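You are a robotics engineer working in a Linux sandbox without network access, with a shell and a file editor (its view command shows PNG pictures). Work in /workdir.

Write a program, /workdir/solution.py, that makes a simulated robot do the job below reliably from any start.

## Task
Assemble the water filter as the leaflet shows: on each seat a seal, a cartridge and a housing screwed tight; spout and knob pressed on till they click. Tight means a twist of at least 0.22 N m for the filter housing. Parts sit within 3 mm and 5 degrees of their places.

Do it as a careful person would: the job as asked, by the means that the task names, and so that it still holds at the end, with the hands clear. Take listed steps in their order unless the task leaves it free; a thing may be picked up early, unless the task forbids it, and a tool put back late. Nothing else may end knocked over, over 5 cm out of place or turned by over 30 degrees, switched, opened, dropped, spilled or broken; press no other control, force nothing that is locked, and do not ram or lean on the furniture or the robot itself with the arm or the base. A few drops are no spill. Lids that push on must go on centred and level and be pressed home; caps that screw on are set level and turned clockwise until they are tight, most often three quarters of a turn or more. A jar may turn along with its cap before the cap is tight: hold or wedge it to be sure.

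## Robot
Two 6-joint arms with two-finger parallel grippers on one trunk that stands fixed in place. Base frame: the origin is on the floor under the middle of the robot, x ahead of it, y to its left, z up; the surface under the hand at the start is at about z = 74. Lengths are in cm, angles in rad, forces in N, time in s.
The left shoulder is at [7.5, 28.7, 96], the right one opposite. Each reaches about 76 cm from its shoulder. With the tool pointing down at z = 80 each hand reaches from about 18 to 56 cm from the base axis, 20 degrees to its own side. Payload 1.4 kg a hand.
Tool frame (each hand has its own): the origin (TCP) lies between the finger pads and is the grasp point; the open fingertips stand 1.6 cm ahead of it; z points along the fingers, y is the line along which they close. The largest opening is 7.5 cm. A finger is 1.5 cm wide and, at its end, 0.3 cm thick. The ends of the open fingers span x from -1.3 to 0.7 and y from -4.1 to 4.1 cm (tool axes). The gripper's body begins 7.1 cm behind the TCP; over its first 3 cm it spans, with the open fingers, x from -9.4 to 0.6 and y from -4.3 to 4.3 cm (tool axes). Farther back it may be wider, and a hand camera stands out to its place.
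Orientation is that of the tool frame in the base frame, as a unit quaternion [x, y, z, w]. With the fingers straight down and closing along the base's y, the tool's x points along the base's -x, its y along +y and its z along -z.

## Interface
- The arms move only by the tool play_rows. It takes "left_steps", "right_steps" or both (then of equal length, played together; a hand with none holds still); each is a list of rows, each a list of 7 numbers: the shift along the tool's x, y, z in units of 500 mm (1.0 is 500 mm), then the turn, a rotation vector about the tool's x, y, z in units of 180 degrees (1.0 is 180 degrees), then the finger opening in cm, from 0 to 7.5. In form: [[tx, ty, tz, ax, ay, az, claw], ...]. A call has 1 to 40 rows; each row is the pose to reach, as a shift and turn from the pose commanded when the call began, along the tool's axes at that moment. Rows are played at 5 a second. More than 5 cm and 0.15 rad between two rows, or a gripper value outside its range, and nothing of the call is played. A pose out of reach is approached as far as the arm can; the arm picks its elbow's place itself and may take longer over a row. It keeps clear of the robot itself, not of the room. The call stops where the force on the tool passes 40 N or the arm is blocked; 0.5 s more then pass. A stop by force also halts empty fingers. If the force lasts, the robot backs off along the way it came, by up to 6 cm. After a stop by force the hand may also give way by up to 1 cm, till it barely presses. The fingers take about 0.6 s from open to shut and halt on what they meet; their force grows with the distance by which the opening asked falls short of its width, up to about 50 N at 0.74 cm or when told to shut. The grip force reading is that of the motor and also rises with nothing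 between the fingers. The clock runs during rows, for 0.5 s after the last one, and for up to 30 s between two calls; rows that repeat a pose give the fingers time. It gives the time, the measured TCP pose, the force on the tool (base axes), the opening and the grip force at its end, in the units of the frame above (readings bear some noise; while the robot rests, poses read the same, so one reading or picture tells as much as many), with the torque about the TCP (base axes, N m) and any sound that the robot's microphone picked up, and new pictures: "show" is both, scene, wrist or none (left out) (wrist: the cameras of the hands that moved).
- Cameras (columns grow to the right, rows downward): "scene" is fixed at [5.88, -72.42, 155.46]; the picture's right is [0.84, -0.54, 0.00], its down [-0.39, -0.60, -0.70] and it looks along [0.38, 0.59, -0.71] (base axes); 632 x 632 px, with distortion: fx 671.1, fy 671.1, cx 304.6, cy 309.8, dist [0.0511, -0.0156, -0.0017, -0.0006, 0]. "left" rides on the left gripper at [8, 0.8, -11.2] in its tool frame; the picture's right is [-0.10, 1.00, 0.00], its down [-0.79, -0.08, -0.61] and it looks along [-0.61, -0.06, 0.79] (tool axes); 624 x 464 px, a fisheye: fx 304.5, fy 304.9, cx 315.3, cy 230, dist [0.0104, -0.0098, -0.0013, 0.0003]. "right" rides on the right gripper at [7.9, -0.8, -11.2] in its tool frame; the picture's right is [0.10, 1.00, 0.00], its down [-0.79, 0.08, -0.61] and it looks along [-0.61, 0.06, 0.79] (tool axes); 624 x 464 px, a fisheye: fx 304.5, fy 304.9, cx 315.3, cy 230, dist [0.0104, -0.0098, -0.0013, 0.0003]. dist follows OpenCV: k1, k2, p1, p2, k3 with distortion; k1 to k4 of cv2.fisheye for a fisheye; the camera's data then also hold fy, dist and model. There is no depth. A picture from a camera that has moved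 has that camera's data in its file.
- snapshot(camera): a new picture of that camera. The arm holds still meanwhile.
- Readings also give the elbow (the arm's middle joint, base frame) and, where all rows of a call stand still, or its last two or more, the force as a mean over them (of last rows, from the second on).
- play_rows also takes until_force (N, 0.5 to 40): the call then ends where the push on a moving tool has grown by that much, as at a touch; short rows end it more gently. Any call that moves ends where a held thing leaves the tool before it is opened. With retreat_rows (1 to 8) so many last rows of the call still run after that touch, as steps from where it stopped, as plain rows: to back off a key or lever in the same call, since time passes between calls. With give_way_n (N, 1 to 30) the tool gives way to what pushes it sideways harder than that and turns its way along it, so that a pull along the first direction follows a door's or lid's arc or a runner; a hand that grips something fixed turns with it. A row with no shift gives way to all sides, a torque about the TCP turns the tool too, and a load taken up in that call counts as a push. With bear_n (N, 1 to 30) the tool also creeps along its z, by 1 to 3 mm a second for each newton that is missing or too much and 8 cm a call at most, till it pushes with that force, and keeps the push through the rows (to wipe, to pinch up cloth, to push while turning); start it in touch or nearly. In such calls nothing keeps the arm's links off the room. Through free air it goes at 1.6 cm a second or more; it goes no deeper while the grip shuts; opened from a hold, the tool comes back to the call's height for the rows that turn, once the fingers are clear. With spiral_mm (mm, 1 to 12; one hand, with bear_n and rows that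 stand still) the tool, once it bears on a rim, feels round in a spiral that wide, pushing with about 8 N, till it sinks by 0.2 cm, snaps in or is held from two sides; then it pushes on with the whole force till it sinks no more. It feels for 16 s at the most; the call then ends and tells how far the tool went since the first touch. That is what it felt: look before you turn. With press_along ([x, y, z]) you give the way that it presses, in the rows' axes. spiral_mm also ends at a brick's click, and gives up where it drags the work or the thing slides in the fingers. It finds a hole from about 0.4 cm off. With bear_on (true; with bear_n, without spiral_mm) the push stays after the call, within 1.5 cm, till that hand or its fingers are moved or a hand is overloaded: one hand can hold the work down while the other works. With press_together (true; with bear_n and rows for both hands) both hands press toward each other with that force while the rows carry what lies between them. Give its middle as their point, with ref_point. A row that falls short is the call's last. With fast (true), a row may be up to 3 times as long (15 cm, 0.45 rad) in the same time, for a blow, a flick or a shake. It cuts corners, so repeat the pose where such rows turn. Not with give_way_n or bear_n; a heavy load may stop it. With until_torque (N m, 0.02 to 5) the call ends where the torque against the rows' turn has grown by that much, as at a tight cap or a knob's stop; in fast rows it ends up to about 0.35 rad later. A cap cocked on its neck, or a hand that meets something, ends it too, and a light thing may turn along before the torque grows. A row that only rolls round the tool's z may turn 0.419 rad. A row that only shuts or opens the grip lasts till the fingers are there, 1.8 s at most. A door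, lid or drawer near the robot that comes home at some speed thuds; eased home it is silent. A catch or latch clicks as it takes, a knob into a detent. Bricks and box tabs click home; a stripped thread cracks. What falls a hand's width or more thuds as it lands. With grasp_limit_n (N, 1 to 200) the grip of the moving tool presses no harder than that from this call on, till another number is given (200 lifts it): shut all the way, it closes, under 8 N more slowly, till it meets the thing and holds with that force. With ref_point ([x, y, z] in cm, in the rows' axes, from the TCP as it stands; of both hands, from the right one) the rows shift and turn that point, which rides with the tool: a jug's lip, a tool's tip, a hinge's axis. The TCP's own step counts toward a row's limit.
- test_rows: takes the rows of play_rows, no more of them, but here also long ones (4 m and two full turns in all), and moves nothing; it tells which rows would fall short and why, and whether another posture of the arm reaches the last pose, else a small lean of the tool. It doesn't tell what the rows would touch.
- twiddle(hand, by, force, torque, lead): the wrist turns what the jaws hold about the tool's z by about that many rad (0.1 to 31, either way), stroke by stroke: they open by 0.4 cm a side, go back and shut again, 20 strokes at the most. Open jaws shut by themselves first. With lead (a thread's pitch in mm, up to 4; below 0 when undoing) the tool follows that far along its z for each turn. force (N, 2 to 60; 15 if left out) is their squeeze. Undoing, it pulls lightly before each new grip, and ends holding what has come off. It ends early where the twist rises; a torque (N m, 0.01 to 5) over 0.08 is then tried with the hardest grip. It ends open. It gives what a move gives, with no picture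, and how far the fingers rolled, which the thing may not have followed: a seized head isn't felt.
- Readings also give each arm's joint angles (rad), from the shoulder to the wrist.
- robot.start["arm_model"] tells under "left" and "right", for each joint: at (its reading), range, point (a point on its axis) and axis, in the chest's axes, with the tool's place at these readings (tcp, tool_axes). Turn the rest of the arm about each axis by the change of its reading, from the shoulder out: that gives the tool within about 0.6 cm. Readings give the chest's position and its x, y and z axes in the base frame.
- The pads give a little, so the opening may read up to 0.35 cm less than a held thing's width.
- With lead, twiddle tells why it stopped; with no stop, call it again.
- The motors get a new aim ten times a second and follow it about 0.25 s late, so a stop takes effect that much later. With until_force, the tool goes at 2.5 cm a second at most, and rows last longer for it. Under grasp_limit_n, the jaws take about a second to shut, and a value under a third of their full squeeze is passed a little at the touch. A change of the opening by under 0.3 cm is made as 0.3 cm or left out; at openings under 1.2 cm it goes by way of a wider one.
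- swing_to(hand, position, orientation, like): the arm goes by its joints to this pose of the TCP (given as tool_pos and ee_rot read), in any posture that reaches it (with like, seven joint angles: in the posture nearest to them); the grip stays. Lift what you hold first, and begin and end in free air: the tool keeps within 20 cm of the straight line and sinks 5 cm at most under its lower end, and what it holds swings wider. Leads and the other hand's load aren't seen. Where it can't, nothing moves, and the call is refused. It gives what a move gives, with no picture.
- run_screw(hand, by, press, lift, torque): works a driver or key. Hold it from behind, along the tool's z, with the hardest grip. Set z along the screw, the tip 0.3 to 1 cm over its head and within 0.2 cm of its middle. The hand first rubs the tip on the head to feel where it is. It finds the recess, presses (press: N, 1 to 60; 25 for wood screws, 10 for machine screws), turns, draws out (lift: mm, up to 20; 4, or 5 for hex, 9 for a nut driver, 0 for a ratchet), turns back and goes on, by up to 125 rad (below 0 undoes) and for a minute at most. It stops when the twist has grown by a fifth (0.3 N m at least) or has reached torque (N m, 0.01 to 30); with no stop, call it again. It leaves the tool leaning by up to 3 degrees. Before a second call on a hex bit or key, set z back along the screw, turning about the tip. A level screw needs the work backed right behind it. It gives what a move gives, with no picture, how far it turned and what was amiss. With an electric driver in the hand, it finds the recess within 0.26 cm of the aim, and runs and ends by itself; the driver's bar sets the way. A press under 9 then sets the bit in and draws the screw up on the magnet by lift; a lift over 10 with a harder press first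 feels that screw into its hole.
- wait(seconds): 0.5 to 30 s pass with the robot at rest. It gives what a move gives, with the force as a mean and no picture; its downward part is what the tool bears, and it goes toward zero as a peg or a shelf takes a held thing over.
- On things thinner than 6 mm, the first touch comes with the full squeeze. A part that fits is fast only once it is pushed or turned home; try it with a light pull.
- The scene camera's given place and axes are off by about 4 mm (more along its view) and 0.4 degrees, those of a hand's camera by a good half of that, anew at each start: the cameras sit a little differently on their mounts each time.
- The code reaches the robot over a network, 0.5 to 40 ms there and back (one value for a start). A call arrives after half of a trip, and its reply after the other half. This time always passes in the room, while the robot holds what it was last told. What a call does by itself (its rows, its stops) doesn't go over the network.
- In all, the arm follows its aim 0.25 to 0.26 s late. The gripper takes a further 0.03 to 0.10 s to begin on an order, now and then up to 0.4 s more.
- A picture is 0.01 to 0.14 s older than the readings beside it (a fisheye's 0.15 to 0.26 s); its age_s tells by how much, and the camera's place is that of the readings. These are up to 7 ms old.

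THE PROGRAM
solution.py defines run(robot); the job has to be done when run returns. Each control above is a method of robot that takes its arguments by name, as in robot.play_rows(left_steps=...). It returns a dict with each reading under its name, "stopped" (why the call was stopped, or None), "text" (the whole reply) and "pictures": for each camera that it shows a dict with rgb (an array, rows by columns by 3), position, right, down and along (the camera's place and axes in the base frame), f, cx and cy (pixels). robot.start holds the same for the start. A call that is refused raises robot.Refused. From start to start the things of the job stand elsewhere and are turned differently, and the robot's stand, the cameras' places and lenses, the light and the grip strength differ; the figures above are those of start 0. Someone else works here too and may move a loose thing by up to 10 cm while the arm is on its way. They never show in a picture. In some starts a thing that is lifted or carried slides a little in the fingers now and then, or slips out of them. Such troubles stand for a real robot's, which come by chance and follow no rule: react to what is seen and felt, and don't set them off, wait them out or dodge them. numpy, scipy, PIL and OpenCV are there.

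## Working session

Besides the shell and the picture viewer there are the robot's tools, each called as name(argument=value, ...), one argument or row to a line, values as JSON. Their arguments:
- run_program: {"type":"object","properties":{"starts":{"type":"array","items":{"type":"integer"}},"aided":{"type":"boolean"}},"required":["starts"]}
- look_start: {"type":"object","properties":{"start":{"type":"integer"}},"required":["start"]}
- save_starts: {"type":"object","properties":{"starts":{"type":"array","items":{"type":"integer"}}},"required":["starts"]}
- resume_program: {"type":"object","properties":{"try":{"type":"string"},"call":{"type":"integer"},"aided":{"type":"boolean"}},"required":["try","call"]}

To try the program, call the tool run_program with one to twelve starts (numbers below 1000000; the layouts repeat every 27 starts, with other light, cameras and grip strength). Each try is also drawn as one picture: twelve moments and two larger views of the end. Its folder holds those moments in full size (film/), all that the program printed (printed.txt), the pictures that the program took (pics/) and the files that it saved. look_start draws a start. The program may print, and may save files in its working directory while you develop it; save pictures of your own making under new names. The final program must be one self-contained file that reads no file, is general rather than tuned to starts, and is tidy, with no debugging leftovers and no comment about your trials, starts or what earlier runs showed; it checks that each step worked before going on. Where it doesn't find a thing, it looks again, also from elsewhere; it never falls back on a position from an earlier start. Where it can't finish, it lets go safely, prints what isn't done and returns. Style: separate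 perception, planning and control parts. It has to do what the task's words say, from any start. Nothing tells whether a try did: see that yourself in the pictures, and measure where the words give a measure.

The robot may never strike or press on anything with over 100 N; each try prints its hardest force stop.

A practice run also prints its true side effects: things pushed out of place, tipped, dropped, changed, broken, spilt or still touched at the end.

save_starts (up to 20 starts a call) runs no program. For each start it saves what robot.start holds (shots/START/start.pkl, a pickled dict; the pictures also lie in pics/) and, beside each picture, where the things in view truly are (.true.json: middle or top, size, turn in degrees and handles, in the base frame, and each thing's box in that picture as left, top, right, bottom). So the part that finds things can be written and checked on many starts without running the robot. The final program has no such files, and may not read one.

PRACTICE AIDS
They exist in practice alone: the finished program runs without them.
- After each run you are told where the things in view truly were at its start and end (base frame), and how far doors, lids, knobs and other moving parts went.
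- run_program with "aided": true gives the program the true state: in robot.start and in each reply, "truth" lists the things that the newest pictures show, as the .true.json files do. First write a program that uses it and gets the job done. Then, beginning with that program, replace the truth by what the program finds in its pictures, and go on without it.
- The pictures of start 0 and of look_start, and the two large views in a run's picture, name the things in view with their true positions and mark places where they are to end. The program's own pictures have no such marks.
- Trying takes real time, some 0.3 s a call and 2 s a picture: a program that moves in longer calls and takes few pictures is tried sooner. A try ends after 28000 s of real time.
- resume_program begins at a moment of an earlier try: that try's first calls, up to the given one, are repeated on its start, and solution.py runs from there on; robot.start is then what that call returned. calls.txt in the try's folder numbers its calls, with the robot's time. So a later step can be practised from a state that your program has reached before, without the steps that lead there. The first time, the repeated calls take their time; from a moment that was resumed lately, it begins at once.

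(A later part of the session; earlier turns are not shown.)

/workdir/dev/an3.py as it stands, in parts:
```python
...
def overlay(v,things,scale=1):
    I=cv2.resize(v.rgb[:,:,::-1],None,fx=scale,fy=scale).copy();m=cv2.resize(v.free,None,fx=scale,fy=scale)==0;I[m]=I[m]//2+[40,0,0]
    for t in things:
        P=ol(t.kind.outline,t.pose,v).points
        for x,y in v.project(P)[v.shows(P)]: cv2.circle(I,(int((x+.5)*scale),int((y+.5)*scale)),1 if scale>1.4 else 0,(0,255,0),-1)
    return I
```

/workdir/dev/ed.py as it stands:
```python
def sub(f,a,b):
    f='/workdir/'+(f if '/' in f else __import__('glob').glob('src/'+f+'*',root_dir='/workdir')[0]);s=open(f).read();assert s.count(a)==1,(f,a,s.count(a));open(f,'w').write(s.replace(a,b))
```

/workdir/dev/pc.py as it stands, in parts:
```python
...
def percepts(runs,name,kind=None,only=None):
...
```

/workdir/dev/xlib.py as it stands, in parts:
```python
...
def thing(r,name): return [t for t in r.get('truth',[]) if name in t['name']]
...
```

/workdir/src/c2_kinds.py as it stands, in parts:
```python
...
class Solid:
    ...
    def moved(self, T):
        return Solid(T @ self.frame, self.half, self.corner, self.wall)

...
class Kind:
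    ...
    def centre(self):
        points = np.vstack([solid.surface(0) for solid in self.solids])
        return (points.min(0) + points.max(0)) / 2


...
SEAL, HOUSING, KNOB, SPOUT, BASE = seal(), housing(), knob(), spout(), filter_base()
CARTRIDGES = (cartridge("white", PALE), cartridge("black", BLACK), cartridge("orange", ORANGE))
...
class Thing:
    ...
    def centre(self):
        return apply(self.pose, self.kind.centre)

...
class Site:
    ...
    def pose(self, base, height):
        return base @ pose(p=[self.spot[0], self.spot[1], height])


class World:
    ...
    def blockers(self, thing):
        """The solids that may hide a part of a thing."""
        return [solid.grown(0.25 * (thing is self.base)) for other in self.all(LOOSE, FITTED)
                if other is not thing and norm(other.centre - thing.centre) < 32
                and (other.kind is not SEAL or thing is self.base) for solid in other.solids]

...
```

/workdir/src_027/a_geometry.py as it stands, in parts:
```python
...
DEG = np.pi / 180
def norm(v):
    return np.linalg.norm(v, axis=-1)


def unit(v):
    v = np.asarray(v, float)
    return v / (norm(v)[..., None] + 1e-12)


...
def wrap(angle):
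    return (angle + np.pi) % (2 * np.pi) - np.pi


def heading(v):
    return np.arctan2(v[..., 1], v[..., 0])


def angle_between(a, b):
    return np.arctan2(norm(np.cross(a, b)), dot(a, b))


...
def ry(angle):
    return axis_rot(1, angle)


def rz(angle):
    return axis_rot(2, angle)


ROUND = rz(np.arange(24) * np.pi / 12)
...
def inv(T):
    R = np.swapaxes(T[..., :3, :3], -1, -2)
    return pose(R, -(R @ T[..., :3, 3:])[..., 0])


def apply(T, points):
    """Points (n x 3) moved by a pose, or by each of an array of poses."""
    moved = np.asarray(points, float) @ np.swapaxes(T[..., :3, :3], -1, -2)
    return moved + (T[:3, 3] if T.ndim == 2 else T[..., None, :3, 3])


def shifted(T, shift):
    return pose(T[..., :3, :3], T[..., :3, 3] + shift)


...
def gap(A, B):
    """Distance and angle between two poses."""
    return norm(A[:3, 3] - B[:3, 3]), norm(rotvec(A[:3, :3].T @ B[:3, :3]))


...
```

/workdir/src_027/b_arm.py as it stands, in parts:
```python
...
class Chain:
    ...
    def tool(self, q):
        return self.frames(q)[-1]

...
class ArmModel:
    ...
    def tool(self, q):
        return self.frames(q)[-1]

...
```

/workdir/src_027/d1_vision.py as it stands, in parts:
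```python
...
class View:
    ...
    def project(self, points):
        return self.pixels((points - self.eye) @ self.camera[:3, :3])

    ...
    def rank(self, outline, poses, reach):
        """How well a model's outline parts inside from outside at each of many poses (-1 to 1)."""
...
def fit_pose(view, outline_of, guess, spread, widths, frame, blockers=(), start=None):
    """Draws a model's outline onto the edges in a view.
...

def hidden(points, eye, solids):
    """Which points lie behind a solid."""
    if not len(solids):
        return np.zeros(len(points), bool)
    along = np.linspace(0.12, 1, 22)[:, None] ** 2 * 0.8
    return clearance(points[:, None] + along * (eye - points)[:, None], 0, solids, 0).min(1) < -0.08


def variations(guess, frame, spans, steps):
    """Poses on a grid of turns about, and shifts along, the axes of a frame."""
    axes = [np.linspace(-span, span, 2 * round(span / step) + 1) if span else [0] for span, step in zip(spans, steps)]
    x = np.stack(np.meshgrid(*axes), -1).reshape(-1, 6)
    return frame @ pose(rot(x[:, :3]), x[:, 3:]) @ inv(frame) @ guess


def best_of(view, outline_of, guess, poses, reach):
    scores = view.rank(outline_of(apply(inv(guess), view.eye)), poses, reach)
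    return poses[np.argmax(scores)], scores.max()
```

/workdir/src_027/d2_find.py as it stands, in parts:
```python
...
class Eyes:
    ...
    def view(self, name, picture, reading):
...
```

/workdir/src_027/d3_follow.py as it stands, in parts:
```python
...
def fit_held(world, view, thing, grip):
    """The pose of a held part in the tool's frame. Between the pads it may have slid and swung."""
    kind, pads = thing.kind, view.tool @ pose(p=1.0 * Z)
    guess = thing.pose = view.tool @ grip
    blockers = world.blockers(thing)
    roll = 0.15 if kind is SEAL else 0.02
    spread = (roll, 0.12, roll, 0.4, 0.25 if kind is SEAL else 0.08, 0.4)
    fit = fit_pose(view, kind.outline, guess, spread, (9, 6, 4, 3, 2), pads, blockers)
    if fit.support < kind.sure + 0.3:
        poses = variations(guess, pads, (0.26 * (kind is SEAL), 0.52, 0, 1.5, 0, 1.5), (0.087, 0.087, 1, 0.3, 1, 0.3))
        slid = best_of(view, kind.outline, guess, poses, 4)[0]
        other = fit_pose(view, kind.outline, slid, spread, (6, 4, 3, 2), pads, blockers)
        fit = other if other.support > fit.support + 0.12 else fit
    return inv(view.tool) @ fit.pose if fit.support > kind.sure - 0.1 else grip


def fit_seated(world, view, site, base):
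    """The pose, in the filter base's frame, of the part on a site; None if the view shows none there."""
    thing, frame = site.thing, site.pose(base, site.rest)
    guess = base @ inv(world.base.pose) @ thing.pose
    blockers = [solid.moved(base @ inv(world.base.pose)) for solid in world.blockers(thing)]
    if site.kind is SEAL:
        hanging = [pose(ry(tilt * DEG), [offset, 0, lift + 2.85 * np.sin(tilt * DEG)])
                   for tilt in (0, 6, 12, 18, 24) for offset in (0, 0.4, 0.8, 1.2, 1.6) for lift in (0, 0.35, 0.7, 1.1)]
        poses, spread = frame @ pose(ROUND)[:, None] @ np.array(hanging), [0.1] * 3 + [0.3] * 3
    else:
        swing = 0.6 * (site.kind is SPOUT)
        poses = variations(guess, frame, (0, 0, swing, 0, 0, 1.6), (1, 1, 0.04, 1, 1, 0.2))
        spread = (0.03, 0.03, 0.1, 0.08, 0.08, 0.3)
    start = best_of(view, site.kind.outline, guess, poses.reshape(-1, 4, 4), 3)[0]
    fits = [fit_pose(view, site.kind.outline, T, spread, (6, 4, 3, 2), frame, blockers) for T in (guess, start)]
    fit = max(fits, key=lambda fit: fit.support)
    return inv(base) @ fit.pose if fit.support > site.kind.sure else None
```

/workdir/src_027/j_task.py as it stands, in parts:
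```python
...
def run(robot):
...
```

```bash
cd /workdir && cat > dev/t12.py <<'E'
exec(open('/workdir/dev/t9.py').read())
def seqs(runs,kind):
    last=None;S=[]
    for d in percepts(runs,'fit_held',kind):
        g=d.args[1]
        if last is None or gap(g,last)[0]>.25 or gap(g,last)[1]>.06 or d.n>ln+5 or d.run!=lr: S.append([]);prior=g
        last=d.result;ln=d.n;lr=d.run;d.prior=prior;d.c=None;S[-1].append(d)
        if d.base is not None and d.B is not None and d.t:
            d.M=d.B@inv(d.base)@d.view.tool;d.c=apply(inv(d.M),d.t['centre'])
    return [s for s in S if any(d.c is not None for d in s[:3])]
if sys.argv[0].endswith('t12.py'):
  for k in CARTRIDGES+(KNOB,HOUSING,SPOUT):
    print(k.name)
    for s in seqs('027*',k.name):
        g=s[0].prior;out=[]
        for d in s[:7]:
            v=d.view;pads=v.tool@pose(p=Z);bl=d.world.blockers(d.thing);G=v.tool@g
            f=fit_pose(v,k.outline,G,(.001,.001,.001,.25,.06,.25),(9,6,4,3,2),pads,bl)
            poses=variations(G,pads,(0,.52,0,1.5,0,1.5),(.087,.087,1,.3,1,.3));sl=best_of(v,k.outline,G,poses,4)[0]
            o=fit_pose(v,k.outline,sl,(.001,.1,.001,.25,.06,.25),(6,4,3,2),pads,bl)
            if f.support>k.sure-.1: g=inv(v.tool)@f.pose
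            e='' if d.c is None else '[%.1f %.1f %.1f]'%tuple(d.M[:3,:3]@(apply(g,k.centre)-d.c))
            out.append('%.2f%+.2f%s'%(f.support,o.support-f.support,e))
        print('  ',d.run[9:],s[0].n,' '.join(out))
E
python3 dev/t12.py
```

```text
white cartridge
   1 139 0.78-0.39 0.80-0.18[-0.2 0.1 0.1] 0.92-0.52[-0.1 0.1 0.1] 0.94-0.46[-0.1 0.1 0.1] 0.76-0.26
   12 88 0.77-0.12 0.88-0.45[0.2 0.1 -0.0] 0.79-0.41[0.0 -0.1 -0.2] 0.71-0.48[0.1 0.1 -0.1] 0.73-0.47[0.1 0.0 -0.1] 0.61-0.18
   18 109 0.39+0.13 0.54-0.05[-0.1 0.1 0.4] 0.66-0.14[-0.2 0.2 0.1] 0.70-0.09[-0.2 0.2 0.1] 0.67-0.16[-0.2 0.2 0.0] 0.76-0.33 0.72-0.22[-0.2 0.2 0.0]
   21 84 0.84-0.40 0.71-0.07[-0.1 0.3 0.1] 0.76-0.38[-0.0 0.1 0.1] 0.78-0.31[0.0 0.2 0.1] 0.76-0.32 0.76-0.39[0.1 0.3 0.1] 0.73-0.23
black cartridge
   1 105 0.94-0.29 0.96-0.02[-0.3 0.1 0.1] 0.94-0.27[-0.2 0.2 0.1] 0.92-0.27[-0.2 0.2 0.1] 0.92+0.00 0.90-0.25[-0.1 0.1 0.1] 0.88-0.39
   12 75 1.00-0.43 0.93-0.26[0.1 0.1 -0.2] 0.96-0.31[-0.0 0.1 -0.2] 0.89-0.02[-0.0 0.1 -0.2] 0.89-0.34[-0.0 0.1 -0.2] 0.76+0.00
   18 95 0.72+0.10 0.74+0.08[-0.3 0.1 0.1] 0.73+0.11[0.0 -0.0 -0.2] 0.75+0.04[0.1 -0.1 -0.3] 0.80+0.06[0.1 -0.1 -0.2] 0.77+0.07[0.1 -0.2 -0.3] 0.73+0.07
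   21 70 0.96-0.61 0.86-0.41[0.1 0.1 0.0] 0.92-0.54[0.1 0.2 0.0] 0.94-0.04[0.0 0.1 0.1] 0.96-0.66[0.0 0.2 0.1] 0.94-0.59[0.1 0.2 0.1] 0.96-0.75
orange cartridge
   1 91 0.96-0.53 0.70-0.24[-0.1 0.1 0.1] 0.94-0.53[-0.1 0.1 0.1] 0.98-0.58[-0.1 0.1 0.1] 0.98-0.59[-0.1 0.1 0.1] 0.98-0.55[-0.1 0.0 0.1] 0.96-0.54
   12 59 0.94-0.64 0.82-0.39[0.1 0.1 0.2] 0.88-0.48[0.1 0.0 -0.0] 0.80-0.37[0.1 0.1 0.0] 0.78-0.01
   18 78 0.92+0.02 0.88-0.22[0.1 -0.0 0.4] 0.85+0.02[-0.0 0.1 0.2] 0.90-0.31[-0.1 0.1 0.2] 0.88-0.19[-0.0 -0.0 0.2] 0.65-0.02 0.65+0.02[-0.1 0.0 0.2]
   21 58 0.68-0.34 0.86-0.45[0.1 -0.0 -0.1] 0.68-0.36[0.1 -0.0 0.0] 0.70-0.39[0.0 -0.0 0.0] 0.73-0.17
knob
   1 266 1.00-0.33 0.89-0.19[-0.1 0.1 0.0] 1.00-0.41[-0.2 0.0 0.0] 0.97-0.38[-0.2 0.1 0.1] 0.97-0.33[-0.3 0.0 0.0] 0.97-0.28[-0.2 0.0 -0.0] 1.00-0.36
   12 395 1.00-0.33 0.91-0.27[-0.0 0.1 -0.1] 0.94-0.35[0.3 0.1 -0.1] 0.94-0.22[0.1 0.0 -0.1] 0.94-0.27[0.1 0.1 -0.1] 0.91-0.51 0.94-0.32[0.0 0.0 -0.1]
   18 347 1.00-0.38 0.73-0.08[-0.0 0.1 0.0] 0.79-0.21[0.1 0.1 -0.0] 0.73-0.20[0.1 0.1 -0.1] 0.70-0.20
   21 293 1.00+0.00 0.94-0.06[0.0 -0.0 -0.0] 0.74+0.01[0.1 -0.1 0.0] 0.79-0.14 0.74-0.04[-0.2 0.0 0.0] 0.85-0.20[-0.2 0.0 0.1] 0.76-0.01
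housing
   1 153 0.75-0.03 0.80-0.05[-0.1 0.1 0.4] 0.69-0.07[-0.3 0.2 0.4] 0.68-0.01[-0.2 0.1 0.2] 0.75-0.05[-0.1 0.0 0.1] 0.80-0.05[-0.0 0.1 0.1] 0.76-0.07
   1 212 0.85-0.09 0.78-0.12[-0.2 0.2 0.0] 0.87-0.07[-0.2 0.1 0.1] 0.70+0.05[-0.1 0.1 0.0] 0.81-0.13[-0.2 0.1 0.1] 0.73-0.02
   12 103 0.79-0.07 0.84-0.03[-0.1 0.2 0.1] 0.81-0.21[-0.1 0.2 0.0] 0.81+0.04[-0.0 0.1 -0.0] 0.82-0.22[0.0 0.0 0.0] 0.73-0.19[-0.1 0.1 0.1] 0.78+0.01
   12 220 0.90-0.03 0.84-0.05[-0.1 0.0 0.2] 0.83-0.30 0.85-0.09[0.0 0.1 -0.0] 0.87-0.11[0.0 -0.0 -0.0] 0.85-0.12[-0.0 0.0 -0.0] 0.87-0.11
   12 278 0.69+0.10 0.80-0.02[0.1 -0.1 -0.1] 0.80-0.02[0.1 -0.1 -0.1] 0.90-0.19 0.73-0.20[0.1 0.0 -0.2] 0.70-0.12 0.67+0.05
   18 140 0.77+0.03 0.71+0.09[-0.1 -0.0 0.1] 0.73-0.05[-0.2 0.2 0.1] 0.70+0.02[-0.2 0.1 0.1] 0.69-0.02[-0.2 0.1 0.1] 0.70+0.04[-0.2 0.1 0.1] 0.70-0.11
   18 269 0.71+0.12 0.69-0.04[-0.2 0.2 -0.1] 0.80-0.06[-0.2 0.1 -0.0] 0.72-0.18[-0.1 0.0 0.0] 0.66-0.05[0.1 0.1 -0.0] 0.68-0.09[-0.0 -0.0 -0.1] 0.74-0.08[0.0 -0.0 -0.1]
   21 113 0.75+0.09 0.54+0.18[0.2 -0.1 -0.4] 0.59+0.13[0.1 -0.1 -0.4] 0.72-0.02[0.1 -0.1 -0.4] 0.69+0.04[0.1 -0.2 -0.3] 0.72-0.04[0.2 -0.2 -0.5] 0.75-0.07
   21 189 0.84-0.33 0.78-0.41[-0.2 0.0 0.1] 0.82-0.45 0.88-0.56[-0.0 0.1 -0.0] 0.80-0.43
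   21 246 0.72+0.08 0.73+0.06[0.0 0.0 -0.2] 0.68-0.00[0.1 0.1 -0.1]
   21 250 0.80-0.14[-0.1 0.1 0.0] 0.77-0.05[-0.0 0.0 -0.0] 0.67-0.02[0.1 0.0 -0.1] 0.67+0.10
spout
   12 420 0.65+0.09 0.62-0.03[-0.3 -0.5 0.0] 0.59+0.04
   12 430 0.69-0.30 0.61-0.25[-0.2 -0.0 -0.0] 0.69-0.36[-0.3 0.0 0.1] 0.61-0.12[-0.1 0.1 0.1]
   12 434 0.69-0.26[-0.1 -0.0 -0.0] 0.69-0.10 0.62-0.22[-0.1 0.0 -0.1] 0.62-0.16[-0.1 0.0 0.0] 0.67-0.23 0.79-0.24[-0.0 -0.1 -0.0] 0.59-0.11[-0.1 -0.0 0.0]
   12 478 0.77-0.36 0.69-0.17[-0.1 0.0 -0.0] 0.79-0.37[-0.2 0.1 0.0] 0.68-0.13[-0.1 0.0 0.0]
   12 482 0.69-0.19[-0.1 0.0 0.4] 0.69-0.11[-0.0 -0.0 0.4] 0.69-0.12[-0.0 -0.1 0.3] 0.81-0.33 0.88-0.46[-0.0 -0.0 0.4] 0.69-0.11[-0.0 -0.0 0.3] 0.81-0.21
   18 366 0.74-0.39 0.68-0.09[-0.5 0.2 0.6] 0.67-0.03[-0.7 0.3 0.2] 0.61+0.06[-0.5 0.2 0.1] 0.57-0.05[-0.4 0.2 0.1] 0.67-0.10[-0.4 0.2 0.2] 0.74-0.06
   21 341 0.61-0.18 0.66-0.02[0.1 0.0 0.5] 0.80-0.49[-0.1 0.2 0.2] 0.69-0.31[-0.1 0.3 0.2] 0.71-0.13[-0.2 0.5 0.1] 0.76-0.31[-0.1 0.5 0.2] 0.60-0.38
```

```bash
cd /workdir && cat > dev/t13.py <<'E'
exec(open('/workdir/dev/t12.py').read())
rng=np.random.default_rng(0)
def held(world, view, thing, grip, N=1, thr=.15, free=.06):
    kind, pads = thing.kind, view.tool @ pose(p=1.0 * Z)
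    guess = thing.pose = view.tool @ grip
    blockers = world.blockers(thing)
    roll, swing, play = (0.15, 0.12, 0.25) if kind is SEAL else (0.001, 0.001, 0.06)
    fit = fit_pose(view, kind.outline, guess, (roll, swing, roll, 0.3, play, 0.3), (9, 6, 4, 3, 2), pads, blockers)
    s0=fit.support;best=0
    if fit.support < kind.sure + 0.3:
        starts = variations(guess, pads, (0, 0.2, 0, 0.7, 0, 0.7), (1, 0.2, 1, 0.7, 1, 0.7))
        fits=[fit_pose(view, kind.outline, T, (roll, free, roll, 0.3, play, 0.3), (9, 5), pads, blockers) for T in starts]
        fits=sorted(fits,key=lambda f:-f.support)[:3]
        fits=[fit_pose(view, kind.outline, f.pose, (roll, free, roll, 0.3, play, 0.3), (4, 3, 2), pads, blockers) for f in fits]
        other=max(fits,key=lambda f:f.support);best=other.support
        fit = other if other.support > fit.support + thr else fit
    return (inv(view.tool) @ fit.pose if fit.support > kind.sure - 0.1 else grip),s0,best
for k in CARTRIDGES+(KNOB,HOUSING,SPOUT):
    print(k.name);t0=time.process_time();n=0
    for s in seqs('027*',k.name)[:5]:
        d=s[min(2,len(s)-1)];v=d.view;pads=pose(p=Z)
        g=inv(v.tool)@fit_pose(v,k.outline,v.tool@s[0].prior,(.001,.001,.001,.25,.06,.25),(9,6,4,3,2),v.tool@pads,d.world.blockers(d.thing)).pose
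        up=unit(v.tool[2,:3]*[1,0,1]);out=[]
        for sl,sw in ((0,0),(.4,0),(.9,0),(.3,6),(.3,-12)):
            g2=pose(p=sl*up)@pads@pose(ry(sw*DEG))@inv(pads)@g
            r,s0,b=held(d.world,v,d.thing,g2);n+=1
            out.append('%.2f>%.2f %.1f/%2.0f'%(s0,b,norm(r[:3,3]-g[:3,3]),np.degrees(angle_between(r[:3,2],g[:3,2]))))
        print('  ',d.run[9:],d.n,' | '.join(out))
    print('cpu',(time.process_time()-t0)/n)
E
python3 dev/t13.py
```

```text
white cartridge
   1 141 0.90>0.00 0.0/ 0 | 0.92>0.00 0.0/ 0 | 0.59>0.94 0.1/ 2 | 0.86>0.00 0.2/ 6 | 0.54>0.94 0.1/ 2
   12 90 0.53>0.79 0.9/ 0 | 0.44>0.79 0.7/ 1 | 0.43>0.52 1.0/ 0 | 0.38>0.74 0.8/ 3 | 0.47>0.79 0.7/ 0
   18 111 0.32>0.70 0.6/ 2 | 0.33>0.71 0.6/ 5 | 0.40>0.67 0.6/ 4 | 0.39>0.70 0.6/ 2 | 0.43>0.70 0.6/ 2
   21 86 0.69>0.78 0.0/ 0 | 0.71>0.78 0.3/ 0 | 0.60>0.78 0.1/ 5 | 0.58>0.80 0.1/ 4 | 0.63>0.80 0.5/ 5
cpu 0.1007791539
black cartridge
   1 107 0.94>0.00 0.0/ 0 | 0.94>0.00 0.0/ 0 | 0.73>0.94 0.0/ 1 | 0.76>0.94 0.0/ 0 | 0.69>0.94 0.0/ 0
   12 77 0.96>0.00 0.0/ 0 | 0.96>0.00 0.0/ 0 | 0.96>0.00 0.0/ 0 | 0.56>0.96 0.1/ 1 | 0.45>0.96 0.1/ 1
   18 97 0.73>0.86 0.4/ 0 | 0.74>0.86 0.1/ 0 | 0.38>0.84 0.3/ 6 | 0.59>0.84 0.3/ 5 | 0.57>0.81 0.4/ 3
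   21 72 0.92>0.00 0.0/ 0 | 0.92>0.00 0.0/ 0 | 0.39>0.92 0.0/ 1 | 0.90>0.00 0.2/ 6 | 0.53>0.92 0.0/ 0
cpu 0.07578364520000003
orange cartridge
   1 93 0.94>0.00 0.0/ 0 | 0.94>0.00 0.0/ 0 | 0.37>0.94 0.1/ 1 | 0.87>0.00 0.3/ 6 | 0.62>0.94 0.0/ 0
   12 61 0.88>0.00 0.0/ 0 | 0.88>0.00 0.0/ 0 | 0.51>0.88 0.1/ 2 | 0.86>0.00 0.3/ 6 | 0.44>0.88 0.1/ 2
   18 80 0.85>0.00 0.0/ 0 | 0.85>0.00 0.0/ 0 | 0.41>0.87 0.2/ 2 | 0.65>0.87 0.2/ 3 | 0.58>0.87 0.2/ 2
   21 60 0.68>0.76 0.1/ 0 | 0.66>0.76 0.1/ 0 | 0.37>0.76 0.1/ 3 | 0.60>0.75 0.5/ 6 | 0.51>0.76 0.1/ 3
cpu 0.07513792319999997
knob
   1 268 1.00>0.00 0.0/ 0 | 1.00>0.00 0.0/ 0 | 0.00>1.00 0.1/ 1 | 0.53>1.00 0.0/ 0 | 0.41>1.00 0.0/ 0
   12 397 0.97>0.00 0.1/ 0 | 0.94>0.00 0.1/ 0 | 0.00>0.97 0.0/ 1 | 0.71>0.97 0.0/ 1 | 0.39>0.97 0.0/ 1
   18 349 0.79>0.84 0.1/ 0 | 0.82>0.00 0.1/ 0 | 0.11>0.82 0.1/ 1 | 0.69>0.82 0.5/ 6 | 0.40>0.82 0.0/ 1
   21 295 0.74>0.91 0.6/ 4 | 0.79>0.91 0.0/ 0 | 0.07>0.91 0.6/ 4 | 0.74>0.94 0.4/ 3 | 0.28>0.91 0.6/ 4
cpu 0.0919180473
housing
   1 155 0.74>0.74 0.3/ 0 | 0.72>0.72 0.3/ 0 | 0.25>0.75 0.1/ 1 | 0.64>0.72 0.3/ 6 | 0.43>0.75 0.1/ 1
   1 214 0.87>0.00 0.0/ 0 | 0.82>0.00 0.1/ 0 | 0.31>0.82 0.1/ 2 | 0.79>0.78 0.2/ 6 | 0.49>0.79 0.1/ 2
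   12 105 0.81>0.00 0.0/ 0 | 0.73>0.79 0.1/ 0 | 0.34>0.82 0.1/ 1 | 0.72>0.82 0.2/ 6 | 0.48>0.81 0.1/ 1
   12 222 0.83>0.00 0.0/ 0 | 0.80>0.00 0.0/ 0 | 0.33>0.83 0.0/ 0 | 0.40>0.83 0.0/ 0 | 0.44>0.83 0.0/ 0
   12 280 0.79>0.78 0.0/ 0 | 0.77>0.82 0.0/ 0 | 0.61>0.80 0.3/ 9 | 0.75>0.80 0.1/ 6 | 0.42>0.81 0.2/ 5
cpu 0.10931230996000003
spout
   12 422 0.51>0.74 1.1/ 0 | 0.51>0.76 0.9/10 | 0.50>0.81 1.0/ 9 | 0.45>0.77 0.5/ 5 | 0.59>0.76 1.3/11
   12 432 0.72>0.00 0.0/ 0 | 0.67>0.00 0.3/ 0 | 0.72>0.00 0.9/ 0 | 0.85>0.00 0.9/ 6 | 0.75>0.00 1.1/12
   12 436 0.55>0.70 0.8/ 3 | 0.62>0.00 0.5/ 0 | 0.65>0.00 0.5/ 0 | 0.57>0.74 1.0/ 8 | 0.69>0.00 1.3/12
   12 480 0.83>0.00 0.0/ 0 | 0.77>0.00 0.4/ 0 | 0.56>0.74 0.5/ 2 | 0.76>0.00 0.8/ 6 | 0.72>0.00 1.2/12
   12 484 0.69>0.00 0.0/ 0 | 0.69>0.00 0.1/ 0 | 0.26>0.75 1.1/11 | 0.77>0.00 0.8/ 6 | 0.50>0.86 1.5/11
cpu 0.07198059744000006
```

```bash
cd /workdir && python3 - <<'E'
exec(open('dev/ed.py').read())
sub('d1','''def hidden(points, eye, solids):''','''def best_fit(view, outline_of, starts, spread, frame, blockers):
    """The best of the fits that set out from several poses."""
    fit = partial(fit_pose, view, outline_of, spread=spread, frame=frame, blockers=blockers)
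    rough = sorted((fit(T, widths=(9, 5)) for T in starts), key=lambda fit: fit.support)
    return max((fit(each.pose, widths=(4, 3, 2)) for each in rough[-3:]), key=lambda fit: fit.support)


def hidden(points, eye, solids):''')
s=open('src/d3_follow.py').read()
a=s.index("    roll = 0.15 if kind is SEAL else 0.02");b=s.index("    return inv(view.tool) @ fit.pose if fit.support > kind.sure - 0.1")
s=s[:a]+'''    roll, swing, play = (0.15, 0.12, 0.25) if kind is SEAL else (0.001, 0.001, 0.06)
    fit = fit_pose(view, kind.outline, guess, (roll, swing, roll, 0.3, play, 0.3), (9, 6, 4, 3, 2), pads, blockers)
    if fit.support < kind.sure + 0.3:
        starts = variations(guess, pads, (0.2 * (kind is SEAL), 0.2, 0, 0.7, 0, 0.7), (0.2, 0.2, 1, 0.7, 1, 0.7))
        slid = best_fit(view, kind.outline, starts, (roll, max(swing, 0.06), roll, 0.3, play, 0.3), pads, blockers)
        if slid.support > fit.support + (0.3 if kind is SPOUT else 0.17):
            fit = slid
'''+s[b:]
open('src/d3_follow.py','w').write(s)
E
cat > dev/t14.py <<'E'
exec(open('/workdir/dev/pc.py').read())
kind=sys.argv[1]
for d in percepts('027*','fit_seated',kind):
    site,base=d.args;w=d.world;v=d.view;k=site.kind
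    if not d.t or d.B is None: continue
    tz=apply(inv(d.B),d.t['centre'])-k.centre[2]*Z-site.spot*[1,1,0]
    frame=site.pose(base,site.rest);guess=base@inv(w.base.pose)@site.thing.pose
    bl=[s.moved(base@inv(w.base.pose)) for s in w.blockers(site.thing)]
    out=[]
    for sp in ((.001,.001,.001,.01,.01,.3),(.004,.004,.001,.05,.05,.3)):
        f=best_fit(v,k.outline,[shifted(frame,h*frame[:3,2]) for h in np.arange(-.8,1.7,.4)],sp,frame,bl)
        out.append('%.2f (%.2f %.2f)'%((inv(base)@f.pose)[2,3]-tz[2],f.support,f.in_view))
    e=apply(inv(frame),v.eye)
    print(d.run[9:],d.n,'true',tz,'tilt',d.t['tilt'],'old',None if d.result is None else round(d.result[2,3]-tz[2],2),*out,'eye d%.0f el%.0f'%(norm(e),np.degrees(np.arcsin(unit(e)[2]))))
E
python3 dev/t14.py housing; python3 dev/t14.py cartridge;python3 dev/t14.py knob
```

```text
1 165 true [ 0.03 -0.11  4.35] tilt 0 old -0.08 -0.09 (0.86 1.00) -0.08 (0.89 1.00) eye d29 el50
1 206 true [ 0.03 -0.11  3.65] tilt 0 old 0.08 -0.08 (0.76 1.00) -0.03 (0.80 1.00) eye d25 el48
1 221 true [0.04 0.05 4.35] tilt 0 old -0.06 -0.08 (0.78 1.00) -0.10 (0.80 1.00) eye d26 el48
1 259 true [0.04 0.05 3.65] tilt 0 old 0.08 -0.04 (0.77 1.00) 0.01 (0.77 1.00) eye d25 el48
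12 116 true [ 0.   -0.1   4.35] tilt 0 old -0.12 -0.07 (0.62 0.96) -0.11 (0.58 0.97) eye d26 el50
12 147 true [ 0.   -0.1   3.65] tilt 0 old 0.54 0.12 (0.78 1.00) 0.05 (0.73 1.00) eye d31 el69
12 149 true [ 0.   -0.1   3.65] tilt 0 old 0.05 0.08 (0.59 0.92) 0.00 (0.67 0.92) eye d26 el50
12 159 true [ 0.   -0.1   3.65] tilt 0 old 0.45 0.15 (0.65 1.00) 0.15 (0.72 1.00) eye d27 el67
12 160 true [ 0.   -0.1   3.65] tilt 0 old 0.24 0.13 (0.68 1.00) 0.12 (0.68 1.00) eye d27 el67
12 170 true [ 0.   -0.1   3.65] tilt 0 old 0.45 0.12 (0.76 1.00) 0.09 (0.76 1.00) eye d27 el67
12 171 true [ 0.   -0.1   3.65] tilt 0 old 0.42 0.14 (0.76 1.00) 0.13 (0.78 1.00) eye d27 el67
12 181 true [ 0.   -0.1   3.65] tilt 0 old 0.4 0.09 (0.73 1.00) 0.12 (0.73 1.00) eye d27 el67
12 182 true [ 0.   -0.1   3.65] tilt 0 old 0.44 0.14 (0.76 1.00) 0.10 (0.76 1.00) eye d27 el68
12 192 true [ 0.   -0.1   3.65] tilt 0 old 0.36 0.14 (0.69 1.00) 0.14 (0.72 1.00) eye d27 el68
12 193 true [ 0.   -0.1   3.65] tilt 0 old 0.44 0.15 (0.72 1.00) 0.16 (0.68 1.00) eye d27 el68
12 203 true [ 0.   -0.1   3.65] tilt 0 old 0.42 0.15 (0.75 1.00) 0.06 (0.76 1.00) eye d27 el68
12 204 true [ 0.   -0.1   3.65] tilt 0 old 0.43 0.19 (0.71 1.00) 0.14 (0.72 1.00) eye d27 el68
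12 214 true [ 0.   -0.1   3.65] tilt 0 old 0.41 0.13 (0.75 1.00) 0.09 (0.72 1.00) eye d27 el68
12 231 true [ 0.   -0.1   4.35] tilt 0 old 0.06 0.12 (0.74 1.00) 0.07 (0.76 1.00) eye d27 el73
12 262 true [ 0.   -0.1   3.65] tilt 0 old 0.07 -0.01 (0.69 1.00) -0.03 (0.78 1.00) eye d27 el60
12 288 true [0.   0.   3.65] tilt 0 old 0.36 0.08 (0.68 1.00) 0.03 (0.68 1.00) eye d27 el62
12 330 true [0.   0.1  3.65] tilt 0 old 0.34 0.21 (0.81 1.00) 0.22 (0.78 1.00) eye d27 el61
12 372 true [0.   0.   4.05] tilt 0 old 0.06 -0.04 (0.72 1.00) -0.03 (0.73 1.00) eye d27 el61
12 389 true [0.   0.   3.65] tilt 0 old 0.01 -0.14 (0.57 0.86) -0.15 (0.71 0.86) eye d27 el60
18 150 true [-0.01 -0.03  4.35] tilt 0 old -0.07 -0.11 (0.85 1.00) -0.12 (0.84 1.00) eye d26 el49
18 174 true [-0.01 -0.03  4.15] tilt 0 old -0.14 -0.10 (0.77 1.00) -0.12 (0.77 1.00) eye d26 el48
18 175 true [-0.01 -0.03  4.15] tilt 0 old -0.18 -0.16 (0.87 1.00) -0.15 (0.87 1.00) eye d26 el48
18 185 true [-0.01 -0.03  4.15] tilt 0 old -0.14 -0.12 (0.81 1.00) -0.08 (0.77 1.00) eye d26 el50
18 186 true [-0.01 -0.03  4.15] tilt 0 old -0.18 -0.11 (0.76 1.00) -0.13 (0.77 1.00) eye d26 el50
18 197 true [-0.01 -0.03  4.15] tilt 0 old -0.13 -0.11 (0.78 1.00) -0.14 (0.76 1.00) eye d26 el50
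18 198 true [-0.01 -0.03  4.15] tilt 0 old -0.16 -0.06 (0.72 1.00) -0.07 (0.73 1.00) eye d26 el50
18 213 true [-0.    0.07  4.15] tilt 0 old -0.16 -0.11 (0.85 1.00) -0.14 (0.87 1.00) eye d26 el48
18 214 true [-0.    0.07  4.15] tilt 0 old -0.21 -0.20 (0.82 1.00) -0.20 (0.84 1.00) eye d26 el47
18 231 true [-0.01 -0.03  4.15] tilt 0 old -0.2 -0.14 (0.72 1.00) -0.12 (0.73 1.00) eye d26 el51
18 232 true [-0.01 -0.03  4.15] tilt 0 old -0.15 -0.14 (0.75 1.00) -0.16 (0.81 1.00) eye d26 el51
18 246 true [-0.01 -0.03  4.15] tilt 0 old -0.07 -0.07 (0.82 1.00) -0.04 (0.82 1.00) eye d26 el47
18 247 true [-0.01 -0.03  4.15] tilt 0 old -0.12 -0.15 (0.80 1.00) -0.13 (0.82 1.00) eye d25 el47
18 262 true [-0.01 -0.13  4.15] tilt 0 old -0.14 -0.10 (0.81 1.00) -0.11 (0.82 1.00) eye d25 el47
18 280 true [0.01 0.05 4.35] tilt 0 old -0.06 -0.10 (0.70 1.00) -0.09 (0.70 1.00) eye d31 el52
18 341 true [ 0.   -0.05  3.65] tilt 0 old -0.12 -0.03 (0.67 1.00) -0.00 (0.71 1.00) eye d26 el47
21 123 true [ 0.   -0.03  4.35] tilt 0 old -0.17 -0.16 (0.78 0.94) -0.19 (0.80 0.94) eye d26 el48
21 129 true [ 0.   -0.03  4.35] tilt 0 old -0.11 -0.15 (0.81 0.81) -0.16 (0.80 0.82) eye d26 el47
21 134 true [ 0.   -0.03  4.35] tilt 0 old -0.17 -0.16 (0.79 0.85) -0.16 (0.81 0.85) eye d26 el47
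21 140 true [ 0.   -0.03  4.35] tilt 0 old -0.18 -0.16 (0.79 0.86) -0.16 (0.76 0.86) eye d26 el47
21 174 true [ 0.   -0.03  3.65] tilt 0 old 0.31 0.19 (0.65 1.00) 0.07 (0.69 1.00) eye d27 el60
21 175 true [ 0.   -0.03  3.65] tilt 0 old -0.1 -0.00 (0.60 0.91) -0.06 (0.66 0.90) eye d26 el47
21 184 true [ 0.   -0.03  3.65] tilt 0 old 0.1 0.14 (0.66 1.00) 0.18 (0.72 1.00) eye d26 el60
21 199 true [-0.    0.02  4.35] tilt 0 old 0.3 0.13 (0.74 1.00) 0.07 (0.74 1.00) eye d27 el69
21 229 true [-0.    0.02  3.65] tilt 0 old 0.03 -0.08 (0.71 1.00) -0.05 (0.77 1.00) eye d27 el61
21 257 true [ 0.   -0.08  4.35] tilt 0 old -0.19 -0.13 (0.68 1.00) -0.16 (0.74 1.00) eye d27 el70
21 286 true [ 0.   -0.08  3.65] tilt 0 old -0.12 -0.06 (0.69 1.00) -0.10 (0.71 1.00) eye d27 el60
1 100 true [0.04 0.05 4.65] tilt 0 old 0.04 0.03 (0.81 1.00) 0.00 (0.84 1.00) eye d25 el48
1 116 true [ 0.09 -0.03  4.65] tilt 0 old -0.01 -0.04 (0.85 1.00) -0.04 (0.87 1.00) eye d25 el47
1 146 true [ 0.04 -0.01  4.65] tilt 0 old -0.1 -0.12 (0.71 1.00) -0.12 (0.71 1.00) eye d25 el60
12 66 true [0.   0.   4.65] tilt 0 old 0.0 0.03 (0.62 1.00) 0.04 (0.85 1.00) eye d25 el46
12 83 true [0.   0.   4.65] tilt 0 old -0.55 -0.51 (0.84 1.00) -0.45 (0.93 1.00) eye d26 el72
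12 96 true [ 0.   -0.1   4.65] tilt 0 old -0.08 -0.17 (0.46 1.00) -0.21 (0.49 1.00) eye d26 el72
18 90 true [ 0.   -0.05  4.65] tilt 0 old -0.11 -0.11 (0.82 1.00) -0.15 (0.94 1.00) eye d25 el47
18 104 true [-0.   -0.04  4.65] tilt 0 old -0.12 -0.15 (0.91 1.00) -0.13 (0.94 1.00) eye d25 el50
18 124 true [0.1  0.06 4.65] tilt 0 old 0.01 -0.06 (0.62 1.00) 0.60 (0.63 1.00) eye d25 el46
21 65 true [0.1  0.03 4.65] tilt 0 old 0.06 0.14 (0.78 1.00) 0.09 (0.79 1.00) eye d25 el48
21 79 true [0.1  0.07 4.65] tilt 0 old -0.19 -0.13 (0.93 1.00) -0.20 (1.00 1.00) eye d26 el63
21 96 true [0.1  0.02 4.65] tilt 0 old 0.05 -0.01 (0.78 1.00) -0.00 (0.76 1.00) eye d25 el47
1 278 true [0.07 0.09 3.85] tilt 0 old None -0.21 (0.44 1.00) -0.38 (0.48 1.00) eye d23 el71
1 279 true [0.07 0.09 3.85] tilt 0 old -0.22 -0.23 (0.50 1.00) -0.25 (0.54 1.00) eye d27 el54
12 407 true [0.   0.03 3.85] tilt 0 old -0.12 -0.26 (0.65 1.00) -0.40 (0.75 1.00) eye d24 el66
18 354 true [0.   0.02 3.85] tilt 0 old -0.16 -0.14 (0.63 1.00) -0.16 (0.63 1.00) eye d24 el42
21 329 true [-0.04 -0.02  3.85] tilt 0 old -0.06 -0.14 (0.44 1.00) -0.40 (0.60 1.00) eye d23 el70
```

```bash
cd /workdir && python3 - <<'E'
exec(open('dev/ed.py').read())
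s=open('src/d3_follow.py').read()
a=s.index("    if site.kind is SEAL:\n        hanging")
s=s[:a]+'''    outline = site.kind.outline
    if site.kind is SEAL:
        hanging = [pose(ry(tilt * DEG), [offset, 0, lift + 2.85 * np.sin(tilt * DEG)])
                   for tilt in (0, 6, 12, 18, 24) for offset in (0, 0.4, 0.8, 1.2, 1.6) for lift in (0, 0.35, 0.7, 1.1)]
        poses, spread = (frame @ pose(ROUND)[:, None] @ np.array(hanging)).reshape(-1, 4, 4), [0.1] * 3 + [0.3] * 3
        starts = poses[np.argsort(view.rank(outline(apply(inv(guess), view.eye)), poses, 3))[-12:]]
    else:
        swing = 0.6 * (site.kind is SPOUT)
        starts = variations(guess, frame, (0, 0, swing, 0, 0, 1.2), (1, 1, 0.075, 1, 1, 0.4))
        spread = (0.003, 0.003, 0.05, 0.04, 0.04, 0.3)
    fit = fit_pose(view, outline, guess, spread, (6, 4, 3, 2), frame, blockers)
    other = best_fit(view, outline, starts, spread, frame, blockers)
    fit = other if other.support > fit.support + 0.05 else fit
    return inv(base) @ fit.pose if fit.support > site.kind.sure - 0.1 else None
'''
open('src/d3_follow.py','w').write(s)
E
cat > dev/t15.py <<'E'
exec(open('/workdir/dev/pc.py').read())
kind=sys.argv[1];runs=sys.argv[2] if len(sys.argv)>2 else '027*'
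_f=fit_pose;L=[]
def fit_pose(*a,**k):
    r=_f(*a,**k);L.append(r);return r
def show(r,site): return 'None' if r is None else '%s t%s y%d'%(r[:3,3]-site.spot*[1,1,0],np.degrees(r[:2,2]).round(),np.degrees(heading(r[:3,0])))
for d in percepts(runs,'fit_seated',kind):
    site,base=d.args;w=d.world;v=d.view;k=site.kind
    if not d.t or d.B is None: continue
    tz=apply(inv(d.B),d.t['centre'])-k.centre[2]*Z-site.spot*[1,1,0];L.clear()
    r=fit_seated(w,v,site,base)
    print(d.run[9:],d.n,'true',tz,'tilt',d.t['tilt'],'yaw %d'%np.degrees(wrap(d.t['yaw']*DEG-heading(d.B[:3,0]))) if k is SPOUT else '','old',show(d.result,site),'new',show(r,site),'%.2f %.2f'%(L[0].support,max(f.support for f in L[-3:])))
E
python3 dev/t15.py seal | sed 's/  */ /g'; python3 dev/t15.py spout| sed 's/  */ /g'
```

```text
1 25 true [-0.07 -0.04 3.04] tilt 0 old [-0.06 -0.06 3.12] t[-0. -1.] y-14 new [-0.05 0.02 2.99] t[-0. -1.] y-14 0.90 0.86
1 53 true [ 0.13 -0.12 3.04] tilt 0 old [ 0.03 -0.06 3.22] t[-1. -1.] y150 new [ 0.09 -0.02 3.08] t[-0. -1.] y150 0.86 0.86
1 66 true [0.22 0.26 3.94] tilt 17 old [0.12 0.25 3.81] t[ 8. 13.] y75 new [0.11 0.34 3.66] t[ 8. 13.] y90 0.62 1.00
1 68 true [0.22 0.26 3.94] tilt 17 old [0.12 0.25 3.82] t[ 8. 13.] y75 new [0.11 0.35 3.66] t[ 8. 13.] y60 0.66 1.00
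1 73 true [0.22 0.26 3.94] tilt 17 old [-1.01 0.94 3.06] t[5. 4.] y135 new [-0.11 0.34 3.67] t[ 9. 14.] y105 0.57 0.96
1 78 true [0.21 0.16 3.84] tilt 16 old [0.17 0.24 3.76] t[ 9. 11.] y60 new [0.19 0.35 3.65] t[ 9. 11.] y75 0.44 0.95
1 83 true [0.21 0.16 3.84] tilt 16 old None new [-0.18 0.22 3.63] t[ 9. 11.] y162 0.99 0.97
1 84 true [0.21 0.16 3.84] tilt 16 old [0.1 0.31 3.68] t[ 8. 10.] y90 new [0.1 0.39 3.56] t[ 9. 11.] y75 0.51 0.92
12 25 true [-0.1 0. 3.04] tilt 0 old [-0.06 0.06 3.2 ] t[0. 1.] y74 new [-0.16 -0. 3. ] t[1. 0.] y119 0.93 0.93
12 41 true [ 0. -0.1 3.04] tilt 0 old [ 0. -0.1 3.04] t[-3. -1.] y-74 new [ 0.04 -0.11 2.9 ] t[-2. -1.] y-74 1.00 1.00
12 53 true [ 0. -0.1 3.04] tilt 0 old [ 0.04 -0.05 3.07] t[-1. 1.] y-77 new [ 0.15 -0.1 2.86] t[-1. 0.] y-105 0.84 0.80
18 25 true [-0. 0.07 3.74] tilt 14 old [-0.04 -0.01 3.79] t[-4. 12.] y119 new [0.04 0.23 3.58] t[-4. 12.] y134 0.49 0.98
18 27 true [-0. 0.07 3.74] tilt 14 old [-0.03 0.01 3.79] t[-4. 12.] y134 new [0.04 0.22 3.58] t[-4. 12.] y135 0.50 0.98
18 32 true [-0. 0.07 3.74] tilt 14 old [-0.03 0.04 3.77] t[-4. 12.] y134 new [0.05 0.11 3.65] t[-4. 13.] y105 0.45 0.97
18 37 true [-0. 0.07 3.74] tilt 14 old [-0.03 0.04 3.77] t[-4. 12.] y134 new [0.08 0.13 3.63] t[-4. 12.] y120 0.48 0.95
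18 42 true [-0. 0.07 3.74] tilt 14 old [-0.04 0.03 3.78] t[-4. 12.] y134 new [0.17 0.2 3.53] t[-4. 12.] y-164 0.92 0.95
18 57 true [-0.01 -0.13 3.04] tilt 0 old [-0.02 -0.13 3.11] t[-1. -0.] y61 new [0.11 0.34 3.78] t[-1. 8.] y60 0.70 0.87
18 71 true [-0. -0.15 3.04] tilt 0 old [-0.05 0. 3.04] t[ 0. -1.] y133 new [-0.08 0.06 2.96] t[ 0. -1.] y133 0.93 0.97
21 25 true [-0. 0.12 3.04] tilt 0 old [-0.03 0.07 3.11] t[ 0. -1.] y165 new [-0.05 0.13 3. ] t[ 0. -1.] y165 0.81 0.83
21 39 true [ 0. -0.03 3.04] tilt 0 old [-0.11 0.04 3.06] t[ 1. -1.] y-135 new [-0.16 0.06 2.95] t[ 1. -1.] y-135 0.83 0.83
21 51 true [ 0.1 -0.07 3.04] tilt 0 old [ 0.07 -0.01 3.11] t[ 0. -2.] y-31 new [0.09 0.02 2.98] t[ 0. -0.] y-31 0.99 0.97
12 499 true [-2.5 0.34 3.8 ] tilt 0 yaw 171 old [0.01 0. 3.77] t[0. 0.] y171 new [-0. 0.03 3.74] t[-0. 0.] y171 0.66 0.66
12 506 true [1.3 2.14 3.8 ] tilt 0 yaw 60 old [-0.08 -0.03 3.06] t[ 1. -0.] y95 new [0.03 0.03 3.75] t[0. 0.] y59 0.68 0.72
12 515 true [ 2.5 -0.46 3.8 ] tilt 0 yaw -8 old [0.04 0. 3.87] t[-0. 0.] y24 new [-0.02 0.01 3.49] t[-0. -0.] y7 0.56 0.64
12 522 true [ 2.5 -0.66 3.8 ] tilt 0 yaw -13 old [ 0. -0.01 3.97] t[-0. -1.] y-4 new [-0.01 0.02 3.67] t[-0. 0.] y-10 0.58 0.64
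18 384 true [-2.5 0.42 3.8 ] tilt 0 yaw 170 old [-0.02 -0.02 3.91] t[ 0. -1.] y171 new [-0.03 -0.01 3.82] t[-0. -0.] y174 0.51 0.59
18 392 true [-0.02 2.54 3.8 ] tilt 0 yaw 90 old [-0.04 -0. 3.44] t[-0. -1.] y91 new [ 0. -0.04 3.91] t[-0. -0.] y93 0.59 0.65
18 399 true [2.41 0.65 3.8 ] tilt 0 yaw 15 old [-0.05 -0.02 3.78] t[ 1. -1.] y15 new [-0.01 -0. 3.66] t[ 0. -0.] y15 0.67 0.68
18 406 true [2.49 0.05 3.8 ] tilt 0 yaw 0 old [-0.03 -0.01 3.87] t[ 1. -1.] y0 new [-0. -0. 3.77] t[ 0. -0.] y0 0.67 0.68
21 351 true [-0.64 11.68 -7.5 ] tilt 94 yaw 112 old None new [ 0.01 -0. 3.17] t[ 0. -0.] y116 0.15 0.23
21 352 true [-0.64 11.68 -7.5 ] tilt 94 yaw 112 old None new [-0.04 -0.01 3.08] t[-0. -0.] y110 0.20 0.29
21 353 true [-0.64 11.68 -7.5 ] tilt 94 yaw 112 old None new None 0.19 0.19
```

```bash
cd /workdir && cat > dev/t16.py <<'E'
exec(open('/workdir/dev/pc.py').read())
ims=[]
for d in percepts('027*','fit_seated','spout'):
    site,base=d.args;w=d.world;v=d.view;k=site.kind
    if not d.t or d.B is None or d.t['tilt']>5: continue
    c=apply(inv(d.B),d.t['centre'])-site.spot
    frame=site.pose(base,site.rest);guess=base@inv(w.base.pose)@site.thing.pose
    guess=frame@pose(rz(heading((inv(frame)@guess)[:3,0])))
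    bl=[s.moved(base@inv(w.base.pose)) for s in w.blockers(site.thing)]
    out=[]
    for sp in ((.003,.003,.05,.04,.04,.3),(.003,.003,.05,.04,.04,.02),(.01,.01,.05,.05,.05,.02),(.02,.02,.05,.1,.1,.1)):
        f=best_fit(v,k.outline,variations(guess,frame,(0,0,.6,0,0,0),(1,1,.075,1,1,1)),sp,frame,bl);r=inv(frame)@f.pose
        out.append('%.1f+-%.1f z%.2f (%.2f)'%(np.degrees(heading(r[:3,0])),np.degrees(np.linalg.inv(f.information)[2,2]**.5),r[2,3],f.support))
        if sp[-1]==.02 and sp[0]==.003:
            I=overlay(v,[Thing(k,f.pose)],1.5);cx,cy=(v.project(apply(f.pose,k.centre))*1.5).astype(int);I=cv2.copyMakeBorder(I,220,220,220,220,0)[cy:cy+440,cx+20:cx+420];ims.append(I[::-1,::-1])
    e=apply(inv(f.pose),v.eye)
    print(d.run[9:],d.n,'true %.1f'%np.degrees(wrap(d.t['yaw']*DEG-heading(d.B[:3,0]))),'%.1f'%np.degrees(heading(c)),*out,'eye d%.0f el%.0f az%.0f'%(norm(e),np.degrees(np.arcsin(unit(e)[2])),np.degrees(heading(e))))
cv2.imwrite('v/a.png',np.vstack([np.hstack(ims[:4]),np.hstack(ims[4:8])]))
E
python3 dev/t16.py
```

```text
12 499 true 171.0 172.3 -159.7+-1.3 z-0.16 (0.66) -157.3+-1.5 z-0.00 (0.70) -156.5+-1.7 z-0.00 (0.71) 171.6+-0.5 z-0.07 (0.64) eye d27 el56 az-167
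12 506 true 60.0 58.7 58.8+-1.2 z-0.08 (0.73) 56.0+-1.3 z-0.01 (0.75) 57.3+-1.5 z-0.01 (0.75) 53.5+-2.1 z-0.08 (0.75) eye d28 el51 az-89
12 515 true -8.0 -10.4 -7.2+-1.3 z-0.06 (0.61) -7.7+-1.4 z-0.00 (0.61) -11.7+-1.9 z0.00 (0.66) 17.9+-1.9 z0.09 (0.73) eye d27 el51 az-118
12 522 true -13.0 -14.8 -5.5+-1.2 z0.10 (0.61) -5.5+-1.2 z0.01 (0.64) -5.8+-1.4 z0.00 (0.62) 10.5+-2.6 z0.08 (0.67) eye d28 el52 az-111
18 384 true 170.0 170.4 174.8+-1.0 z-0.03 (0.59) 174.7+-1.0 z-0.00 (0.57) 174.8+-1.1 z-0.00 (0.59) 174.7+-1.3 z-0.05 (0.60) eye d28 el59 az116
18 392 true 91.0 90.5 107.6+-1.0 z-0.16 (0.60) 85.8+-2.1 z-0.00 (0.60) 115.2+-1.0 z-0.00 (0.58) 106.9+-1.2 z-0.11 (0.60) eye d28 el46 az-112
18 399 true 16.0 15.1 14.0+-1.5 z-0.10 (0.70) 13.2+-1.0 z-0.01 (0.67) 14.3+-1.2 z-0.01 (0.72) 16.8+-1.5 z-0.04 (0.75) eye d29 el55 az-71
18 406 true 1.0 1.1 0.2+-1.6 z-0.09 (0.70) -1.7+-1.1 z-0.01 (0.71) -0.1+-1.3 z-0.00 (0.74) -1.8+-1.5 z0.05 (0.73) eye d29 el55 az-67
```

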